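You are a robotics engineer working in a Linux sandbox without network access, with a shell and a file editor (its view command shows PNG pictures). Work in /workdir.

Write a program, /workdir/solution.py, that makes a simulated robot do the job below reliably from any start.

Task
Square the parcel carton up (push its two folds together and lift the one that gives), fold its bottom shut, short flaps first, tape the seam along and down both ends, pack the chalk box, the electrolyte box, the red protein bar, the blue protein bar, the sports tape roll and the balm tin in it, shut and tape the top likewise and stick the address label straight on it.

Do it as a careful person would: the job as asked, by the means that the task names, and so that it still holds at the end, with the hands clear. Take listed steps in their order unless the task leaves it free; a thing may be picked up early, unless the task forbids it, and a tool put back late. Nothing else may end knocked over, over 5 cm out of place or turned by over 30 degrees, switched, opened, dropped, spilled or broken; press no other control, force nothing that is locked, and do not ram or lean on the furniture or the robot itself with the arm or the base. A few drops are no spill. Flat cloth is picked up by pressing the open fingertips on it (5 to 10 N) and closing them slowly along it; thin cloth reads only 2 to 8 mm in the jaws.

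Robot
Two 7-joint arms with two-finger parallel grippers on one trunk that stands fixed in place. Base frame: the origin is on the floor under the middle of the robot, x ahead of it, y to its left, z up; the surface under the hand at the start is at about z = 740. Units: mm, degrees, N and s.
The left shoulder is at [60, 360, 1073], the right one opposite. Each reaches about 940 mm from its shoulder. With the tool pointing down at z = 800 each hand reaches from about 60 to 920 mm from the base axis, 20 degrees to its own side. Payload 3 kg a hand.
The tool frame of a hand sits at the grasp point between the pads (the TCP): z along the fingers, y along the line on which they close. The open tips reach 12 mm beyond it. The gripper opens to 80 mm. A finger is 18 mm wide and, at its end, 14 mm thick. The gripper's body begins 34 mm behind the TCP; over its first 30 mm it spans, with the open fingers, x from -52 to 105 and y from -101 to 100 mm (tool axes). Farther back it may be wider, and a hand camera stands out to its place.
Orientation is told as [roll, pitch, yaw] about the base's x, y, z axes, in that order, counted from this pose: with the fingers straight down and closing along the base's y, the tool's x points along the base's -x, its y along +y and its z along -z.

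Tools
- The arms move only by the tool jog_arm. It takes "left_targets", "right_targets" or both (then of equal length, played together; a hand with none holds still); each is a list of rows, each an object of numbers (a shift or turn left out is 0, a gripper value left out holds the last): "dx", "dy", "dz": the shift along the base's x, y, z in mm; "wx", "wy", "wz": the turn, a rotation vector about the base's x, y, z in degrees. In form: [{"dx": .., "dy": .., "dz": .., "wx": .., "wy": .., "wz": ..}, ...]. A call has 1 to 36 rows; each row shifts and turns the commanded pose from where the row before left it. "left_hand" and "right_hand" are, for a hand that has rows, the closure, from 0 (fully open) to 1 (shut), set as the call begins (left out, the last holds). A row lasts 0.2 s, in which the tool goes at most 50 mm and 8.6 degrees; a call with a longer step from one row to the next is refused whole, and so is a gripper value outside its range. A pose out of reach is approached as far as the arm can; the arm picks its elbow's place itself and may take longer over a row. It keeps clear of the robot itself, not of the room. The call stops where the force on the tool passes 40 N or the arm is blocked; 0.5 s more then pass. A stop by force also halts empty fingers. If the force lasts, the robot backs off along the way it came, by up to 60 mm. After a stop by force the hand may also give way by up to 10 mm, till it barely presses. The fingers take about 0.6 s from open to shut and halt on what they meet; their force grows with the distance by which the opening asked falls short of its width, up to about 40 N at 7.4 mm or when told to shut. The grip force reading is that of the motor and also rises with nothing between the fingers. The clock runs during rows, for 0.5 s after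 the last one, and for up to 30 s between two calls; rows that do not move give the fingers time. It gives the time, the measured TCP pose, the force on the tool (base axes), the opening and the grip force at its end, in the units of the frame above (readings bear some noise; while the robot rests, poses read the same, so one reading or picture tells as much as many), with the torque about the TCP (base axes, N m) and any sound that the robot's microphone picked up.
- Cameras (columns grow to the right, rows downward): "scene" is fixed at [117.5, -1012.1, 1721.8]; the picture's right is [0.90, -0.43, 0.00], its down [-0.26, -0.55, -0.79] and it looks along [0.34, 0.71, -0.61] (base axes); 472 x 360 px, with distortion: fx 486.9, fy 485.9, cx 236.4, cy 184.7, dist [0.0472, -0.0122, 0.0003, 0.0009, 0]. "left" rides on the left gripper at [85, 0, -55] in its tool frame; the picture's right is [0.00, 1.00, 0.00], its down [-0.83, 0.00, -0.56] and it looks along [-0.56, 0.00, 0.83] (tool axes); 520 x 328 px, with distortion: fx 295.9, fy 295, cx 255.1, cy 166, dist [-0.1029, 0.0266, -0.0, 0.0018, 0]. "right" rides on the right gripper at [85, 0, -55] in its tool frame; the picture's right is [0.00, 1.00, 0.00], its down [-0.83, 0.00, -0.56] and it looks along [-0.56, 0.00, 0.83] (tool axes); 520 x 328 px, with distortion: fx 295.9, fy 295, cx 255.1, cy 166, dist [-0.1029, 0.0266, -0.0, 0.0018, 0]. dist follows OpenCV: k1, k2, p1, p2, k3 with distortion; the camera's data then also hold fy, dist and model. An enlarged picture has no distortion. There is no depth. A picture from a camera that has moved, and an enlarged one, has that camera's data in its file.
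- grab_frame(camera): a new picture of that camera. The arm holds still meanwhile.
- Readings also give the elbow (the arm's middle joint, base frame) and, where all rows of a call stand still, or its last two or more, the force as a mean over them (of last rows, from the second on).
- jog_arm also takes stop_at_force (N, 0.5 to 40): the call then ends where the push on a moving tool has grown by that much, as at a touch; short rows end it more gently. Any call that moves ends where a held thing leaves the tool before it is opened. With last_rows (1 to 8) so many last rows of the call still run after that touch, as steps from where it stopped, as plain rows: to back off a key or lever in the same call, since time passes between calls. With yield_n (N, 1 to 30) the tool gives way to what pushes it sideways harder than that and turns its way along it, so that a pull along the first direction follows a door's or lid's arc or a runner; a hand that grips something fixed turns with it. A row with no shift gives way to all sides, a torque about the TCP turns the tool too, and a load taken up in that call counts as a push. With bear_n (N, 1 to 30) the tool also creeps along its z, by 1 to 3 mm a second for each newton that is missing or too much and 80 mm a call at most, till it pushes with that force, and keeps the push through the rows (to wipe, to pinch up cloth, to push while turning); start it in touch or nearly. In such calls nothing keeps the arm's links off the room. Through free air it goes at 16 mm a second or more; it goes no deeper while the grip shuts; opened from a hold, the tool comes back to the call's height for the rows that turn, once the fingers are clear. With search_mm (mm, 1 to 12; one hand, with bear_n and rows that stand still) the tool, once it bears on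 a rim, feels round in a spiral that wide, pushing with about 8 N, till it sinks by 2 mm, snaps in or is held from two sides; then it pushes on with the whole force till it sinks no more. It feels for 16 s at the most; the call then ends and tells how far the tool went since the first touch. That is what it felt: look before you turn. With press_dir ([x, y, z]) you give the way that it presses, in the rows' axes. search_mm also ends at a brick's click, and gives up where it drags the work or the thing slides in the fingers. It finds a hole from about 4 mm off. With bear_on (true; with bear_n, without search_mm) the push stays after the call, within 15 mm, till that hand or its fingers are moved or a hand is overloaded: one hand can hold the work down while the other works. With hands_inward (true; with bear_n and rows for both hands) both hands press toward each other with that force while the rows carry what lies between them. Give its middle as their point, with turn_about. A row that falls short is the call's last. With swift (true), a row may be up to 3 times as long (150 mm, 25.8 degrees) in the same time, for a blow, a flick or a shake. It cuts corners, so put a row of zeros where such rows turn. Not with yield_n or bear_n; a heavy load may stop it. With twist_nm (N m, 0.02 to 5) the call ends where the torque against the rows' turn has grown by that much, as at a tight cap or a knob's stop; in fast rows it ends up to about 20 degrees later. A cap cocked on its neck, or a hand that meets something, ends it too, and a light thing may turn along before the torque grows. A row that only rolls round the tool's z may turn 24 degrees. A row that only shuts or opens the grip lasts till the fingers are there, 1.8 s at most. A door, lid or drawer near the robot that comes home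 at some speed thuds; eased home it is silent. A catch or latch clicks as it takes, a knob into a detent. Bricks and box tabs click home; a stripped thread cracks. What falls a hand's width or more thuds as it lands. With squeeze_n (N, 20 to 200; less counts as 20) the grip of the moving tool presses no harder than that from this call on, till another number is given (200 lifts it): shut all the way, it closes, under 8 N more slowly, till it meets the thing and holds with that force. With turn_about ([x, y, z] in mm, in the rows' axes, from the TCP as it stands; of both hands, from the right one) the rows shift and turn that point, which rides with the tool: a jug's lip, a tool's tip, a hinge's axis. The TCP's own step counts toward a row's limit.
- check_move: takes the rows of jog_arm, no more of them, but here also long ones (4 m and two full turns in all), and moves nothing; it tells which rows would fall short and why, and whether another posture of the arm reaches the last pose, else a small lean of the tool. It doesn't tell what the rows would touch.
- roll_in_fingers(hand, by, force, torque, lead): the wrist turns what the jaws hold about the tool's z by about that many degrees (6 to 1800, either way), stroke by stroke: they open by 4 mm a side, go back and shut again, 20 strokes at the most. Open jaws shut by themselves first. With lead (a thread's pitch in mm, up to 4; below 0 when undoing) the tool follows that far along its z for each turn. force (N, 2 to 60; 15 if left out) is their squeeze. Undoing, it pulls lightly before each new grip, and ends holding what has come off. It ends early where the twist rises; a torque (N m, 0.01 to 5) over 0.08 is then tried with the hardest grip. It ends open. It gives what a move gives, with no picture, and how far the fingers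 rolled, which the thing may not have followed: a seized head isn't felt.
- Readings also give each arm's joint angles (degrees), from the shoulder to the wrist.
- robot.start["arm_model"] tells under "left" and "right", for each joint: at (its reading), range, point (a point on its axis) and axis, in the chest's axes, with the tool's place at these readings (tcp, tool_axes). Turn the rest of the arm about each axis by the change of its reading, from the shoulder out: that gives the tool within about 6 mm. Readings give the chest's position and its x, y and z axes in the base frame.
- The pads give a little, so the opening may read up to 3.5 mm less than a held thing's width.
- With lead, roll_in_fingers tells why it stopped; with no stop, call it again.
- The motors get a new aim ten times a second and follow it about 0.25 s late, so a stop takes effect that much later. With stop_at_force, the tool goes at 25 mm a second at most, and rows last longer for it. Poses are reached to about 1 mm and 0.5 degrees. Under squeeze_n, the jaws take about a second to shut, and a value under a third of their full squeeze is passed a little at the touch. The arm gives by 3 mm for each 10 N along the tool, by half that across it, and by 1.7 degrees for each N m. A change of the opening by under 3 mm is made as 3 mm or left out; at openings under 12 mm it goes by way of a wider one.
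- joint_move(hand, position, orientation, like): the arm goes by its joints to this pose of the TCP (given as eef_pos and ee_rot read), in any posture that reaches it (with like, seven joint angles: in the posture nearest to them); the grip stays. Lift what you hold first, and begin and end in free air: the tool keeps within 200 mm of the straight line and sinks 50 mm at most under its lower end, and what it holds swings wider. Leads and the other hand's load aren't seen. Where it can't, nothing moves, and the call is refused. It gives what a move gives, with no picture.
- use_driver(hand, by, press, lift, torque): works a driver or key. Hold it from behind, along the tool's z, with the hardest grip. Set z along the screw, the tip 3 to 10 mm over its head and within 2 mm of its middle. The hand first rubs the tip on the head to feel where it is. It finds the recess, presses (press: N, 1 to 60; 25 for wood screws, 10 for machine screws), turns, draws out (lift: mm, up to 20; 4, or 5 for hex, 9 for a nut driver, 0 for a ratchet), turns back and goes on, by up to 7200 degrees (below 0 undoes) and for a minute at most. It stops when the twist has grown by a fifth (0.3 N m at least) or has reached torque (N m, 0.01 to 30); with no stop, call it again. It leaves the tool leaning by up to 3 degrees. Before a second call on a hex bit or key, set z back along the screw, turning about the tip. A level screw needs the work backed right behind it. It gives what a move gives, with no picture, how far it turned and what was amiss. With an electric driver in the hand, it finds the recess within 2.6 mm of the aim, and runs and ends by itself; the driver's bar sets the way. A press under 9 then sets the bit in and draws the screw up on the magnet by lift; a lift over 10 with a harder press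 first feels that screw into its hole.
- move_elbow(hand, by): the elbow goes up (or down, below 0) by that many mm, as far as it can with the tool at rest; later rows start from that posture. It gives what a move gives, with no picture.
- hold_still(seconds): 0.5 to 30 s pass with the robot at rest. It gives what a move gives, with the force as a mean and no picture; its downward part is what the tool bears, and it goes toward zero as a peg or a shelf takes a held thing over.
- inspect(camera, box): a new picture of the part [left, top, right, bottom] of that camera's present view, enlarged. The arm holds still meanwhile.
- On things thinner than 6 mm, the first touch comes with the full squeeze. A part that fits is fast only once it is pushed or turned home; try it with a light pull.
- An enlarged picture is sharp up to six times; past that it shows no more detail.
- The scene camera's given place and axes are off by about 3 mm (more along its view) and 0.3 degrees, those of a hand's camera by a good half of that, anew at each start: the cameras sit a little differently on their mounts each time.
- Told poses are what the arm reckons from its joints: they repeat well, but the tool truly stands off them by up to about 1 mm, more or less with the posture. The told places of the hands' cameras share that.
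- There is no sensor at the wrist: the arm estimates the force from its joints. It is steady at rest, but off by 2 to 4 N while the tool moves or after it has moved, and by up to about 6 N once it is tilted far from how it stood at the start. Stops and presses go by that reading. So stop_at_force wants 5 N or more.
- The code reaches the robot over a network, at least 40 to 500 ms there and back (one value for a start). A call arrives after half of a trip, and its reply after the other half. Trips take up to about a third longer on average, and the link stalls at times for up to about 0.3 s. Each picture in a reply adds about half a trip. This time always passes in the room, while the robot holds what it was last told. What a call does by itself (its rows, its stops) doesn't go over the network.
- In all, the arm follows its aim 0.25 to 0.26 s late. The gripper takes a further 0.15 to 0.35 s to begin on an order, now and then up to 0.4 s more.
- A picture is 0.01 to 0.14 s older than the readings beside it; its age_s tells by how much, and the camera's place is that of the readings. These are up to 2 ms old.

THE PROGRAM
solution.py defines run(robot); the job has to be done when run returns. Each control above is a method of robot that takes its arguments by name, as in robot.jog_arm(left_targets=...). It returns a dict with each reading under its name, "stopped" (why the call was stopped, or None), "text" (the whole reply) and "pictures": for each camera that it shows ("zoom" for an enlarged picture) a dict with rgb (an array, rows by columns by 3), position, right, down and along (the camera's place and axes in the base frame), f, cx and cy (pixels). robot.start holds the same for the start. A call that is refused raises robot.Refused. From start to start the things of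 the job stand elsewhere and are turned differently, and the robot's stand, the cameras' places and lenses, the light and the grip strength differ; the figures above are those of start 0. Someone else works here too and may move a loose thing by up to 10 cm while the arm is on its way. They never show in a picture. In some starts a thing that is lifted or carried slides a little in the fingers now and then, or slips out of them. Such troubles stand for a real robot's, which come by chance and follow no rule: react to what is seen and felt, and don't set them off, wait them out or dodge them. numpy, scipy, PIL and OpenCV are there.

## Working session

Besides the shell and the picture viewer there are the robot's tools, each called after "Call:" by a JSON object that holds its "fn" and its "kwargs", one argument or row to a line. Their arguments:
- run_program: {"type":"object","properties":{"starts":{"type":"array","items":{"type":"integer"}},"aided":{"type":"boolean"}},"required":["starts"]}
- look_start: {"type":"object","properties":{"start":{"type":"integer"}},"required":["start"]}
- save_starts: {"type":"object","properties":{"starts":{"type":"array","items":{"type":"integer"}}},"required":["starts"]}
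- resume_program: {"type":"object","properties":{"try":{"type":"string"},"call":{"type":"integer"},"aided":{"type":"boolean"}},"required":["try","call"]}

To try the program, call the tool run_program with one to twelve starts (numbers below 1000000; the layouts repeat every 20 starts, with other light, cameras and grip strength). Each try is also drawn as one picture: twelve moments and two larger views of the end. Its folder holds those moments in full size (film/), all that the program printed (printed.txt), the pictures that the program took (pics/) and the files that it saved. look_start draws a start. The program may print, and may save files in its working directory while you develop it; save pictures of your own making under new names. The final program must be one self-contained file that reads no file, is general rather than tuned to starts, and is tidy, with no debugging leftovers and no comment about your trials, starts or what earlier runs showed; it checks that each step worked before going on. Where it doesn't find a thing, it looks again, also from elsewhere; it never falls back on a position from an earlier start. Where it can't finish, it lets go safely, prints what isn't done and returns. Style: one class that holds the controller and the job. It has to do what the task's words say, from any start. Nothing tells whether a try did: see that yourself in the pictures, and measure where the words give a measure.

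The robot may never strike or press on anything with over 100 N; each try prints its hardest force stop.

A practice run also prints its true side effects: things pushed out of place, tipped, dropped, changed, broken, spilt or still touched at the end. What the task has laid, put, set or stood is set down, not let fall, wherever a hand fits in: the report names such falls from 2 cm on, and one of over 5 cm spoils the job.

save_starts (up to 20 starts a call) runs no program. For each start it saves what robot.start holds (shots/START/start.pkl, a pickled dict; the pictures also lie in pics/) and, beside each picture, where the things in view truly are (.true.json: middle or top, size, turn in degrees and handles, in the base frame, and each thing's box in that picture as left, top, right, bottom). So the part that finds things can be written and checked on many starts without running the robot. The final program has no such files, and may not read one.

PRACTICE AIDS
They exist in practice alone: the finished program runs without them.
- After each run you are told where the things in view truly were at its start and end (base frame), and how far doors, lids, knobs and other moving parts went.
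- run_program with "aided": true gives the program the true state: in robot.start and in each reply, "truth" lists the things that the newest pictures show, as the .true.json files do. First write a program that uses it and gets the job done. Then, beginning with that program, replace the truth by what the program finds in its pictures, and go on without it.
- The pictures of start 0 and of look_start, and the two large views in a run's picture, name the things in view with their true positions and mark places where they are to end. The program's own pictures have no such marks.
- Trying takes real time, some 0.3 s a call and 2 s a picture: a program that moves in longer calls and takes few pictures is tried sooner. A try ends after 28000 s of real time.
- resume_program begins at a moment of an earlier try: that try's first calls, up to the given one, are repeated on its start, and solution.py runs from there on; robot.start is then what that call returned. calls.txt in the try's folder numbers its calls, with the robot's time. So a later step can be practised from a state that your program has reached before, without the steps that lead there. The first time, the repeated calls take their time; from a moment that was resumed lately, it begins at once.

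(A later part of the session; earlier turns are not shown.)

```bash
cd /workdir; ls; wc -l src/*.py solution.py
```

```text
dev
old
pics
runs
shots
solution.py
src
start0
   139 src/a_head.py
    86 src/b_arm.py
   307 src/c_see.py
   995 src/d_job.py
  1650 solution.py
  3177 total
```

```bash
cd /workdir; cat src/a_head.py src/b_arm.py
```

```text
"""Erects, packs, tapes and labels a parcel carton with two arms.

Lengths are in mm, angles in degrees. A hand's pose is (place of the TCP, tool axes); a thing's pose is (x, y, yaw).
At the carton, s runs along its seam to the robot's left, and far runs across the seam, away from the robot.
"""
from collections import namedtuple
from functools import partial

import cv2
import numpy as np
from scipy.optimize import minimize
from scipy.spatial import cKDTree
from scipy.spatial.transform import Rotation

HANDS = ("left", "right")
X, Y, Z = np.eye(3)
DOWN = np.diag([-1.0, 1.0, -1.0])   # the tool's axes at roll = pitch = yaw = 0
CAMERA = np.array([85.0, 0, -55])   # in the tool's axes
TABLE = 740.0

Arm = namedtuple("Arm", "at low high points axes tcp tool")
View = namedtuple("View", "colour warmth eye lens")
Thing = namedtuple("Thing", "shape weights patch starts bodies ground least")
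Load = namedtuple("Load", "name seat grip points width")    # the last two: its outline and its width in the jaws
Item = namedtuple("Item", "length width height colour side floor middle reach tilt")


class Trouble(Exception):
    """A step did not work."""


# ---- geometry ----

def vec(*a):
    return np.array(a, float)


def unit(v):
    return np.asarray(v, float) / np.linalg.norm(v)


def sin(deg):
    return np.sin(np.radians(deg))


def cos(deg):
    return np.cos(np.radians(deg))


def level(deg):
    """The horizontal direction with this heading."""
    return vec(cos(deg), sin(deg), 0)


def heading(v):
    return float(np.degrees(np.arctan2(v[1], v[0])))


def wrap(deg, period=360):
    return (deg + period / 2) % period - period / 2


def rot(axis, deg):
    return Rotation.from_rotvec(unit(axis) * deg, degrees=True).as_matrix()


def frame(z, y):
    """Axes with this z, and y as near to the given one as may be."""
    z = unit(z)
    y = unit(y - z * (y @ z))
    return np.column_stack([np.cross(y, z), y, z])


def lean(toward, deg, camera_behind=True):
    """Fingers down, tips leaning toward a direction, jaws closing level; the camera ahead or behind."""
    y = np.cross(Z, toward)
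    return frame(toward * sin(deg) - Z * cos(deg), y if camera_behind else -y)


def viewpoint(target, toward, slant, distance):
    """The hand's pose in which its camera looks at a target, slanting so many degrees from plumb toward a direction."""
    tool = lean(toward, slant - 34)
    return target - (toward * sin(slant) - Z * cos(slant)) * distance - tool @ CAMERA, tool


def touching(spot, outward, tool):
    """The pose in which the foremost corner of the shut fingers lies on a spot of a face."""
    corner = vec(9, 14, 12) * np.clip(-tool.T @ outward / 0.15, -1, 1)
    return spot - tool @ vec(corner[0], corner[1], 12), tool


def between(a, b, step, turn):
    """How many steps lead from pose a to pose b."""
    angle = np.degrees(Rotation.from_matrix(b[1] @ a[1].T).magnitude())
    return max(1, int(np.ceil(np.linalg.norm(b[0] - a[0]) / step)), int(np.ceil(angle / turn)))


def blend(a, b, n):
    """n poses that lead evenly from a to b."""
    turn = Rotation.from_matrix(b[1] @ a[1].T).as_rotvec()
    return [(a[0] + (b[0] - a[0]) * k, Rotation.from_rotvec(turn * k).as_matrix() @ a[1])
            for k in np.arange(1, n + 1) / n]


def shifted(pose, by):
    return pose[0] + by, pose[1]


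def placed(points, pose):
    """Points given in a thing's own axes, when it stands on the table at a pose."""
    c, s = cos(pose[2]), sin(pose[2])
    return np.asarray(points) @ [[c, s, 0], [-s, c, 0], [0, 0, 1]] + (*pose[:2], TABLE)


def moved(grip, seat, goal):
    """Where a hand's grip on a thing comes to be, when that goes from one pose to another."""
    turn = rot(Z, goal[2] - seat[2])
    return vec(*goal[:2], 0) + turn @ (grip[0] - (*seat[:2], 0)), turn @ grip[1]


def block(length, width, low, high, at=(0, 0)):
    return np.array([[at[0] + i * length / 2, at[1] + j * width / 2, z]
                     for z in (low, high) for i in (-1, 1) for j in (-1, 1)], float)


def disc(diameter, low, high, at=(0, 0)):
    return np.array([level(a) * diameter / 2 + (*at, z) for z in (low, high) for a in range(0, 360, 20)])


def distance(points, bodies, pose):
    """How far points keep from a thing, whose bodies are (x, y, half length, half width, rounding, height, taper)."""
    x, y, z = np.moveaxis((points - (*pose[:2], TABLE)) @ rot(Z, pose[2]), -1, 0)
    gaps = []
    for u, v, length, width, rounding, height, taper in bodies:
        a, b = abs(x - u) - length + taper * z, abs(y - v) - width
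        beside = np.hypot(a.clip(0), b.clip(0)) + np.maximum(a, b).clip(None, 0) - rounding
        gaps.append(np.maximum(beside, z - height))
    return np.min(gaps, axis=0)


# ---- the arms: each function works on many postures at once ----

def hull(opening):
    """Points on the outside of a hand, in the tool's axes."""
    return np.vstack([block(18, opening, 12, 12), block(18, opening + 28, 12, 12), block(20, opening + 50, -20, -20),
                      *[block(50, width, -100, -37) for width in (204, 140, 70)], block(26, 36, -80, -44, (-39, 0)),
                      block(25, 25, -77, -53, (92, 0)), disc(100, -150, -150)[:18:2], disc(140, -230, -230)[:18:2]])


def read_arm(model, chest):
    low, high = np.radians(model["range"]).T
    low[3] = max(low[3], 0.4)       # the robot does not stretch an arm any farther
    return Arm(np.radians(model["at"]), low, high, np.array(model["point"]) + chest,
               np.array([unit(a) for a in model["axis"]]), np.array(model["tcp"]) + chest,
               Rotation.from_matrix(np.array(model["tool_axes"]).T).as_matrix())


def forward(arm, q):
    """The TCP, the tool's axes, and a point on and the direction of each joint's axis."""
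    R, shift = np.tile(np.eye(3), (len(q), 1, 1)), np.zeros((len(q), 3))
    points, axes = [], []
    for k in range(7):
        points.append(R @ arm.points[k] + shift)
        axes.append(R @ arm.axes[k])
        turn = Rotation.from_rotvec(np.outer(q[:, k] - arm.at[k], arm.axes[k])).as_matrix()
        shift = shift + np.einsum("nij,nj->ni", R, arm.points[k] - turn @ arm.points[k])
        R = R @ turn
    return R @ arm.tcp + shift, R @ arm.tool, np.stack(points, 1), np.stack(axes, 1)


def skeleton(arm, q):
    """Points about 55 mm under the arm's skin, from the base to the hand; the first six stay by the base."""
    tcp, R, points, axes = forward(arm, q)
    back, across = R[:, :, 2], R[:, :, 1]
    knots = [points[:, 0] - 300 * Z, points[:, 0], points[:, 3], points[:, 4] + 40 * axes[:, 5], tcp - 240 * back,
             tcp - 70 * back, tcp - 70 * back + 55 * across, tcp - 70 * back - 55 * across]
    shoulder = [points[:, 0] + k * axes[:, 1] for k in (-88, 88)]
    return np.stack(shoulder + [a + (b - a) * k for a, b in zip(knots, knots[1:]) for k in (0.25, 0.5, 0.75, 1)], 1)


def solve(arm, pose, q, rounds, other):
    """Postures near q for the pose, and the room they leave to the joint limits and to both arms."""
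    for k in range(rounds + 1):
        tcp, R, points, axes = forward(arm, q)
        miss = np.hstack([(pose[0] - tcp) / 300, Rotation.from_matrix(pose[1] @ R.transpose(0, 2, 1)).as_rotvec()])
        if k == rounds:
            break
        J = np.concatenate([np.cross(axes, tcp[:, None] - points) / 300, axes], 2).transpose(0, 2, 1)
        inverse = J.transpose(0, 2, 1) @ np.linalg.inv(J @ J.transpose(0, 2, 1) + 1e-3 * np.eye(6))
        dq = (inverse @ miss[..., None])[..., 0]
        if k < rounds - 3:
            away = np.exp((arm.low - q) / 0.3) - np.exp((q - arm.high) / 0.3)
            dq += 0.1 * ((np.eye(7) - inverse @ J) @ away[..., None])[..., 0]
        dq *= np.minimum(1, 0.4 / np.maximum(1e-9, abs(dq).max(1)))[:, None]
        q = np.clip(q + dq, arm.low, arm.high)
    room = np.degrees(np.minimum(q - arm.low, arm.high - q)).min(1)
    room -= np.maximum(0, 300 * np.linalg.norm(miss, axis=1) - 2)
    own = skeleton(arm, q)
    apart = np.linalg.norm(own[:, 10:, None] - other, axis=3).min((1, 2))
    folded = np.linalg.norm(own[:, 13:, None] - own[:, None, 2:6], axis=3).min((1, 2))
    elbow_up = points[:, 3, 2] - points[:, 0, 2]
    return q, np.min([room, (apart - 120) / 2, (folded - 120) / 2, elbow_up / 2], axis=0)


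def best_posture(arm, path, near, other, keep):
    """The room that the best posture leaves along a path, and that posture at its first pose.

    With keep, only postures of the same kind as near are tried.
    """
    seeds = np.random.default_rng(0).uniform(0.6 * arm.low, 0.6 * arm.high, (24, 7))
    seeds[:, :3] = seeds[:, :3] * 0.6 + vec(0, 0.5, 0)
    if keep:
        seeds = near + 0.2 * seeds[:8]
    first, room = solve(arm, path[0], np.vstack([near, seeds]), 30, other)
    if not keep:    # a wrist that is stuck at one end of its range may do better from the other
        first[:, 6] = np.where(first[:, 6] > arm.high[6] - 0.05, arm.low[6] + 0.3, first[:, 6])
        first, room = solve(arm, path[0], first, 15, other)
    q = first
    for a, b in zip(path, path[1:]):
        for pose in blend(a, b, between(a, b, 80, 20)):
            q, now = solve(arm, pose, q, 6, other)
            room = np.minimum(room, now)
    best = np.argmax(np.minimum(room, 35) - 2 * abs(first - near)[:, :5].sum(1) - 20 * (first[:, 1] < -0.8))
    return room[best], first[best]
```

```bash
cd /workdir; cat src/c_see.py
```

```text
# ---- seeing ----

TINTS = {   # log(red / green) and log(blue / green), once the camera's cast is taken out
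    "table": [(-0.22, 0.115), (-0.29, 0.14)],
    "grey": [(0, 0)],
    "card": [(0.19, -0.275), (0.25, -0.4)],
    "red": [(0.3, 0), (0.6, 0), (1, -0.05)],
    "green": [(-0.25, -0.2), (-0.5, -0.35), (-0.8, -0.6)],
    "blue": [(-0.25, 0.3), (-0.45, 0.48), (-0.75, 0.58)],
    "purple": [(0.2, 0.3), (0.28, 0.6)],
    "yellow": [(0.12, -0.6), (0.17, -0.9), (0.2, -1.4)],
    "orange": [(0.35, -0.6), (0.42, -0.85)],
    "white": [], "black": [], "hidden": []}
COLOURS = list(TINTS)
FINGER = [block(25, 21, -12, 13, (0, 7)), np.vstack([block(25, 18, -12, 0, (0, 10)), block(28, 28, -40, -25, (0, 18))])]


def tints(picture):
    """A picture's lens, and the tint and the lightness of each pixel once it is freed of distortion."""
    K = np.array([[picture["f"], 0, picture["cx"]], [0, picture["fy"], picture["cy"]], [0, 0, 1]])
    rgb = cv2.undistort(picture["rgb"], K, np.array(picture["dist"]))
    logs = np.log(cv2.GaussianBlur(rgb.astype(np.float32), (0, 0), 0.9) + 4)
    return K, logs[..., ::2] - logs[..., 1:2], logs[..., 1]


def rise(profile):
    """Where a profile rises most steeply."""
    slope = np.gradient(profile)
    around = np.argmax(slope[3:-3]) + np.arange(7)
    return np.average(around, weights=slope[around].clip(0) ** 2 + 1e-9)


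def calibrate(pictures):
    """A hand camera's colour cast, the table's lightness in it, and how far it sits off its given place.

    The pictures show the table, and the wide open fingers, whose dark tips tell where the camera sits.
    """
    lenses, tint, light = map(np.array, zip(*map(tints, pictures)))
    table = (tint[..., 0] < -0.1) & (tint[..., 1] > -0.05)
    (f, _, cx), (_, _, cy) = lenses[0][:2]
    mean = np.exp(light).mean(0)

    def span(centre, a, b):
        return slice(int(centre + f * a), int(centre + f * b))

    rows, left, right = span(cy, 0.23, 0.345), span(cx, -0.44, -0.31), span(cx, 0.31, 0.45)
    top = rows.start + np.mean([rise(-mean[rows, span(cx, a, a + 0.05)].mean(1)) for a in (-0.5, 0.45)])
    profile = mean[span(top, 0.065, 0.1)].mean(0)
    left, right = left.start + rise(profile[left]), right.start + rise(-profile[right])
    depth = 75.8 * f / (right - left)
    off = vec((cx - (left + right) / 2) * depth / f, 26.9 - (top - cy) * (depth - 3) / f, 100 - depth)
    return np.median(tint[table], axis=0) - TINTS["table"][0], np.median(light[table]), off * (abs(off).max() < 6)


def sort_colours(picture, calibration, hand, opening):
    """A view: the picture of a hand at a pose, with each pixel sorted under one of the colours."""
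    cast, lightness, off = calibration
    K, tint, light = tints(picture)
    kinds, samples = zip(*[(k, t) for k, name in enumerate(COLOURS) for t in TINTS[name]])
    colour = np.array(kinds, np.uint8)[((tint[:, :, None] - cast - samples) ** 2).sum(3).argmin(2)]
    grey = colour == COLOURS.index("grey")
    colour[grey & (light > lightness + 0.3)] = COLOURS.index("white")
    colour[(grey & (light < lightness - 0.6)) | (light + tint[..., 0].clip(0) < lightness - 1.5)] = COLOURS.index("black")
    axes = np.array([picture["right"], picture["down"], picture["along"]])
    view = View(colour, tint[..., 0] - tint[..., 1], picture["position"] + off @ axes, K @ axes)
    for side in (1, -1):
        for part in FINGER:
            outline = project(view, hand[0] + ((part + Y * opening / 2) * (1, side, 1)) @ hand[1].T)
            cv2.fillConvexPoly(colour, cv2.convexHull(outline.astype(np.int32)), COLOURS.index("hidden"))
    return view


def carried(view, now, then):
    """A hand's view, as if the hand and what it holds were still at an earlier pose."""
    turn = then[1] @ now[1].T
    return view._replace(eye=then[0] + turn @ (view.eye - now[0]), lens=view.lens @ turn.T)


def project(view, points):
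    p = (points - view.eye) @ view.lens.T
    return p[..., :2] / np.maximum(p[..., 2:], 5)


def ground(view, pixels, height):
    """Where the rays of these pixels meet the level at a height over the table."""
    rays = np.c_[pixels, np.ones(len(pixels))] @ np.linalg.inv(view.lens).T
    return view.eye + rays * (TABLE + height - view.eye[2]) / np.minimum(rays[:, 2:], -0.05)


def sight_line(view, pose):
    """The lowest points of the line from the middle of a pose to a view's eye."""
    foot = vec(*pose[:2], TABLE + 8)
    return foot + np.outer(range(0, 50, 8), (view.eye - foot) / (view.eye - foot)[2])


def shows(view, *colours):
    return np.isin(view.colour, [COLOURS.index(c) for c in colours])


def patches(view, colours, height, least, most):
    """The places, at a height, of the largest patches in these colours whose area in square mm lies in a range."""
    mask = cv2.morphologyEx(shows(view, *colours).astype(np.uint8), cv2.MORPH_OPEN, np.ones((3, 3)))
    stats, middles = cv2.connectedComponentsWithStats(mask)[2:]
    places = ground(view, middles[1:], height)
    areas = stats[1:, 4] * abs(np.cross(*[ground(view, middles[1:] + d, height) - places for d in np.eye(2)])[:, 2])
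    return [places[k] for k in np.argsort(-areas) if least < areas[k] < most][:8]


def silhouette(view, parts, pose):
    """A window of a view around convex parts at a pose, and how far they cover each pixel in it, up to 255."""
    outlines = [project(view, placed(part, pose)) for part in parts]
    points, size = np.vstack(outlines), view.colour.shape[::-1]
    low = np.clip(points.min(0) - 8, 0, np.subtract(size, 1)).astype(int)
    high = np.clip(points.max(0) + 9, low + 1, size).astype(int)
    cover = np.zeros((high - low)[::-1], np.uint8)
    for outline in outlines:
        cv2.fillConvexPoly(cover, cv2.convexHull(((outline - low) * 16).astype(np.int32)), 255, cv2.LINE_AA, 4)
    return np.s_[low[1]:high[1], low[0]:high[0]], cover


def share(view, parts, pose, *colours):
    """How much of what is seen of convex parts at a pose shows these colours."""
    window, cover = silhouette(view, parts, pose)
    seen = (cover > 127) & ~shows(view, "hidden")[window]
    return shows(view, *colours)[window][seen].sum() / (seen.sum() + 20)


def taped(view, stations, pose):
    """How much warmer the carton's colour is on the seam's line than beside it, at (along, height) stations."""
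    points = [[(along, across, height) for across in (-58, -46, -12, -6, 6, 12, 46, 58)] for along, height in stations]
    warmth = cv2.remap(view.warmth, project(view, placed(points, pose)).astype(np.float32), None, cv2.INTER_LINEAR)
    return warmth[:, 2:6].mean(1) - warmth[:, [0, 1, 6, 7]].mean(1)


def fit(views, thing, guess, rigid=False):
    """Moves a thing's silhouette from a guess to where it covers its colours best.

    Gives the quality of the match, up to 1, and the pose; what follows the yaw in it are the shape's arguments,
    which a rigid fit leaves as they are.
    """
    values = np.array([thing.weights[c] for c in COLOURS], np.float32)
    evidence = [cv2.GaussianBlur(values[view.colour], (0, 0), 1) for view in views]

    def cost(free):
        pose = np.r_[free, guess[len(free):]]
        parts = thing.shape(*pose[3:])
        found = [silhouette(view, parts, pose) for view in views]
        return abs(pose - guess).sum() - sum((e[w] * cover).sum() for e, (w, cover) in zip(evidence, found)) / 255

    free = vec(*guess[:3 if rigid else None])
    for size in (12, -6, 3, -1.5):
        simplex = free + size * np.vstack([0 * free, np.eye(len(free))])
        free = minimize(cost, free, method="Nelder-Mead",
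                        options=dict(initial_simplex=simplex, xatol=abs(size) / 12, fatol=np.inf)).x
    pose = np.r_[free, guess[len(free):]]
    right = wrong = 0
    for view, e in zip(views, evidence):
        window, cover = silhouette(view, thing.shape(*pose[3:]), pose)
        inside = cover > 127
        ring = (cv2.dilate(cover, np.ones((15, 15))) > 127) & (cv2.dilate(cover, np.ones((3, 3))) < 128)
        right += e[window][inside].clip(0).sum()
        wrong += -e[window][inside].clip(None, 0).sum() + e[window][ring].clip(0).sum()
    return right / (right + wrong + 40), pose


def search(view, thing):
    """All matches of a thing in a view, as fit gives them; a small thing must be in full view and lie on the table."""
    matches = []
    for place in patches(view, *thing.patch):
        for start in thing.starts:
            quality, pose = fit([view], thing, np.r_[place[:2] + start[:2], start[2:]])
            if thing.ground:
                points = project(view, placed(np.vstack(thing.shape()), pose))
                whole = points.min() > 0 and (points < view.colour.shape[::-1]).all()
                window, cover = silhouette(view, thing.shape(), pose)
                around = (cover < 128) & ~shows(view, "hidden")[window]
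                quality *= whole * (shows(view, "hidden")[window][cover > 127].sum() < 0.2 * (cover > 127).sum())
                quality *= min(1, shows(view, "table", "card")[window][around].sum() / (around.sum() + 1) / thing.ground)
            matches.append((quality, pose))
    return matches


def table_corners(views):
    """The near right and the far left corner of the table, as far as views show it within reach."""
    grid = np.moveaxis(np.mgrid[250:950:10, -700:700:10, TABLE:TABLE + 1][..., 0], 0, -1)
    bare = np.zeros(grid.shape[:2], np.uint8)
    for view in views:
        mask = cv2.morphologyEx(shows(view, "table").astype(np.uint8), cv2.MORPH_OPEN, np.ones((7, 7)))
        bare |= cv2.remap(mask, project(view, grid).astype(np.float32), None, cv2.INTER_NEAREST)
    labels, stats = cv2.connectedComponentsWithStats(bare, connectivity=4)[1:3]
    return np.percentile(grid[labels == 1 + np.argmax(stats[1:, 4]), :2], [1, 99], axis=0)


# ---- the things ----

ON_LEGS, UPRIGHT = 189, 105         # the height of the carton's upper hinges: on its open top flaps, or on its bottom
GUN_GRIP = vec(-45, -17.5, 29)      # in the gun's axes: x toward the roller, y toward the blade's side
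GUN_ROLLER = vec(141.5, -50.5, 29)
GUN_TOOL = rot(Y, -24) @ np.diag([1.0, -1.0, -1.0])
GUN_HULL = np.vstack([disc(116, 0, 58, (35, 8.5))[::3], block(26, 26, 0, 56, GUN_ROLLER[:2]),
                      [(-155, -17, 12), (-100, -17, 12), (90, -20, 0)]])
GUN_HAND = GUN_GRIP + hull(50) @ GUN_TOOL.T
BRACE_POSTURE = (-30, 42, 65, 105, -3, 68, -116)
TAPE_POSTURE = (-86, 58, 98, 131, -112, 16, 70)
PARK_POSTURE = (10, -38, -4, 135, 6, 78, -64)

# The items go on two piles, one on each side of the seam: floor is the height that one lies at, middle and reach
# are how far its middle and the TCP are off the seam, and tilt is how far the fingers lean toward the near wall.
ITEMS = {
    "chalk box": Item(70, 50, 34, "white", 1, 4, 46, 23, -3),
    "electrolyte box": Item(82, 46, 26, "green", -1, 4, 38, 38, 12),
    "red protein bar": Item(90, 32, 19, "red", -1, 30, 36, 37, 12),
    "blue protein bar": Item(90, 32, 19, "blue", -1, 49, 36, 37, 12),
    "sports tape roll": Item(52, 52, 25, "purple", 1, 38, 40, 36, 10),
    "balm tin": Item(52, 52, 22, "yellow", 1, 63, 40, 38, 12)}


def weights(rest, **given):
    """How much each colour speaks for a thing."""
    return {**dict.fromkeys(COLOURS, rest), "table": -1, "hidden": 0, **given}


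def tube(slant, height):
    """The four walls of the carton, sheared to a slant and standing on end."""
    corners = [121.5 * i * X + 87.5 * j * level(slant) for i, j in ((1, 1), (1, -1), (-1, -1), (-1, 1))]
    return [np.array([a, b, a + Z * height, b + Z * height]) for a, b in zip(corners, corners[1:] + corners[:1])]


def lying_tube(slant):
    return [wall[:, [0, 2, 1]] + (0, -135.5, 1.5 + 87.5 * sin(slant)) for wall in tube(slant, 271)]


def flap(top, outward, angle):
    """The flap on the side with this heading, folded in by an angle."""
    reach, width = (121.5, 170) if outward % 180 == 0 else (87, 240)
    out, side = level(outward), level(outward + 90)
    return np.array([out * reach + side * k * width / 2 + Z * (top - 2) + r * (Z * cos(angle) - out * sin(angle))
                     for k in (-1, 1) for r in (0, 85)])


def open_carton(top, *angles):
    """The walls, with the near and the far flap and, if there are four angles, the left and the right one."""
    return [block(246, 177, 0, top - 2)] + [flap(top, *both) for both in zip((90, 270, 0, 180), angles)]


def carton(shape, starts, length, width, height):
    return Thing(shape, weights(-0.2, card=1, orange=0.3, yellow=0), (["card"], height / 2, 15000, 1e6), starts,
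                 [(0, 0, length / 2, width / 2, 0, height, 0)], 0, 0.85)


def item(it):
    round_one = it.length == it.width
    parts = [disc(it.length, 0, it.height) if round_one else block(it.length, it.width, 0, it.height)]
    body = (0, 0, it.length / 2) if round_one else (it.length / 2, it.width / 2, 0)
    printed = dict(white=0, grey=int(it.colour == "white"), black=0)
    return Thing(lambda: parts, weights(-1, **{**printed, it.colour: 1}), ([it.colour], it.height / 2, 300, 12000),
                 [(0, 0, yaw) for yaw in ((0,) if round_one else (0, 60, 120))],
                 [(0, 0, *body, it.height, 0)], 0.6, 0.76 if it.colour == "white" else 0.65)


FLAT = carton(lambda: [block(410, 101, 0, 9), block(404, 271, 0, 9)], [(0, 0, -90)], 410, 271, 12)
LYING_TUBE = carton(lying_tube, [(0, 0, -90, 45)], 370, 271, 150)
STANDING_TUBE = carton(partial(tube, height=271), [(0, 0, 115, 50), (0, 0, 115, 90)], 330, 180, 271)
ON_ITS_SIDE = carton(lambda: [block(246, 189, 0, 177)], [(0, 0, -70)], 246, 189, 177)
OPEN = {top: carton(partial(open_carton, top), [(0, 0, 115, 0, 0, 0, 0)], 246, 177, top + 84)
        for top in (ON_LEGS, UPRIGHT)}
HALF_OPEN = {top: thing._replace(starts=[(0, 0, 115, 0, 0)]) for top, thing in OPEN.items()}
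SHUT = {top: carton(lambda top=top: [block(246, 177, 0, top)], [(0, 0, 115)], 246, 177, top) for top in OPEN}
THINGS = {
    "carton": FLAT,
    "tape gun": Thing(lambda: [disc(75, 53, 54, (35, 8.5)), block(130, 21, 12, 46, (-87, -17.5))],
                      weights(-0.5, red=1), (["red"], 53, 3000, 9000), [(-35, -8, 0)],
                      [(-88, -17.5, 65, 11, 0, 46, 0), (35, 8.5, 0, 0, 55, 56, 0), (135, -42, 8, 8, 12, 55, 0)], 0.2, 0.85),
    "label": Thing(lambda: [block(114, 76, 75, 75)], weights(-1, white=1, grey=-0.1), (["white"], 75, 3000, 12000),
                   [(0, 0, 0)], [(26, 0, 59, 60, 0, 75, 0), (0, 0, 57, 38, 0, 75, 0)], 0.05, 0.9),
    "leaflet": Thing(lambda: [np.vstack([block(0, 420, 0, 0, (-96, 0)), block(0, 420, 265, 265)])],
                     weights(0, white=1, card=0.5, orange=0.5), (["white"], 0, 15000, 1e6), [(0, 0, 0)],
                     [(0, 0, 96, 215, 0, 265, 0.36)], 0, 0.92),
    **{name: item(it) for name, it in ITEMS.items()}}

STUCK_LABEL = THINGS["label"]._replace(shape=lambda: [block(114, 76, UPRIGHT, UPRIGHT)])

SURVEY = [((480, 400), (480, -400)), ((760, 380), (740, -80)), ((700, 60), (700, -460))]   # for each hand to look at
BEST_SITE = vec(520, -20, TABLE)
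OUTLINE = np.vstack([block(246, width, 0, 0) for width in (177, 90, 0)] + [block(120, 177, 0, 0)])
WORK_ROOM = np.vstack([   # the outermost places of the carton and of the hands at work on it, in its axes
    block(364, 132, 0, 0), block(310, 166, 0, 0), block(250, 196, 0, 0), block(120, 196, 0, 0),
    *[block(60, width, 42, 42, (-200, 0)) for width in (60, 140, 210)],
    [(-262, -88, 55), (-275, 112, 65), (-387, -95, 111), (-376, -148, 217), (-251, -189, 182), (-175, -189, 160),
     (-124, -189, 207), (48, -206, 113)]])
SEAM = 117                          # the heading of the seam that suits both arms


def grips(name, pose):
    """The ways to take an item at a pose by its narrow sides."""
    it = ITEMS[name]
    ways = [level(pose[2] + turn) for turn in range(0, 360, 180 if it.length > it.width else 30)]
    middle = vec(*pose[:2], TABLE + max(it.height - 4, 17))
    return [(middle - toward * (it.middle - it.reach), lean(toward, it.tilt)) for toward in ways]


def leeway(name, pose, sites, work=WORK_ROOM, form=OPEN[UPRIGHT]):
    """How far a thing at a pose keeps from the work at each site, and the hand that takes it from the carton there."""
    hand = placed(disc(190, 60, 60)[:18] if name in ITEMS else GUN_HAND, pose) - sites[:, None] * (1, 1, 0)
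    return np.minimum(distance(sites[:, None] + work @ rot(Z, SEAM).T, THINGS[name].bodies, pose).min(1) - 5,
                      distance(hand, form.bodies, (0, 0, SEAM)).min(1) - 5)
```

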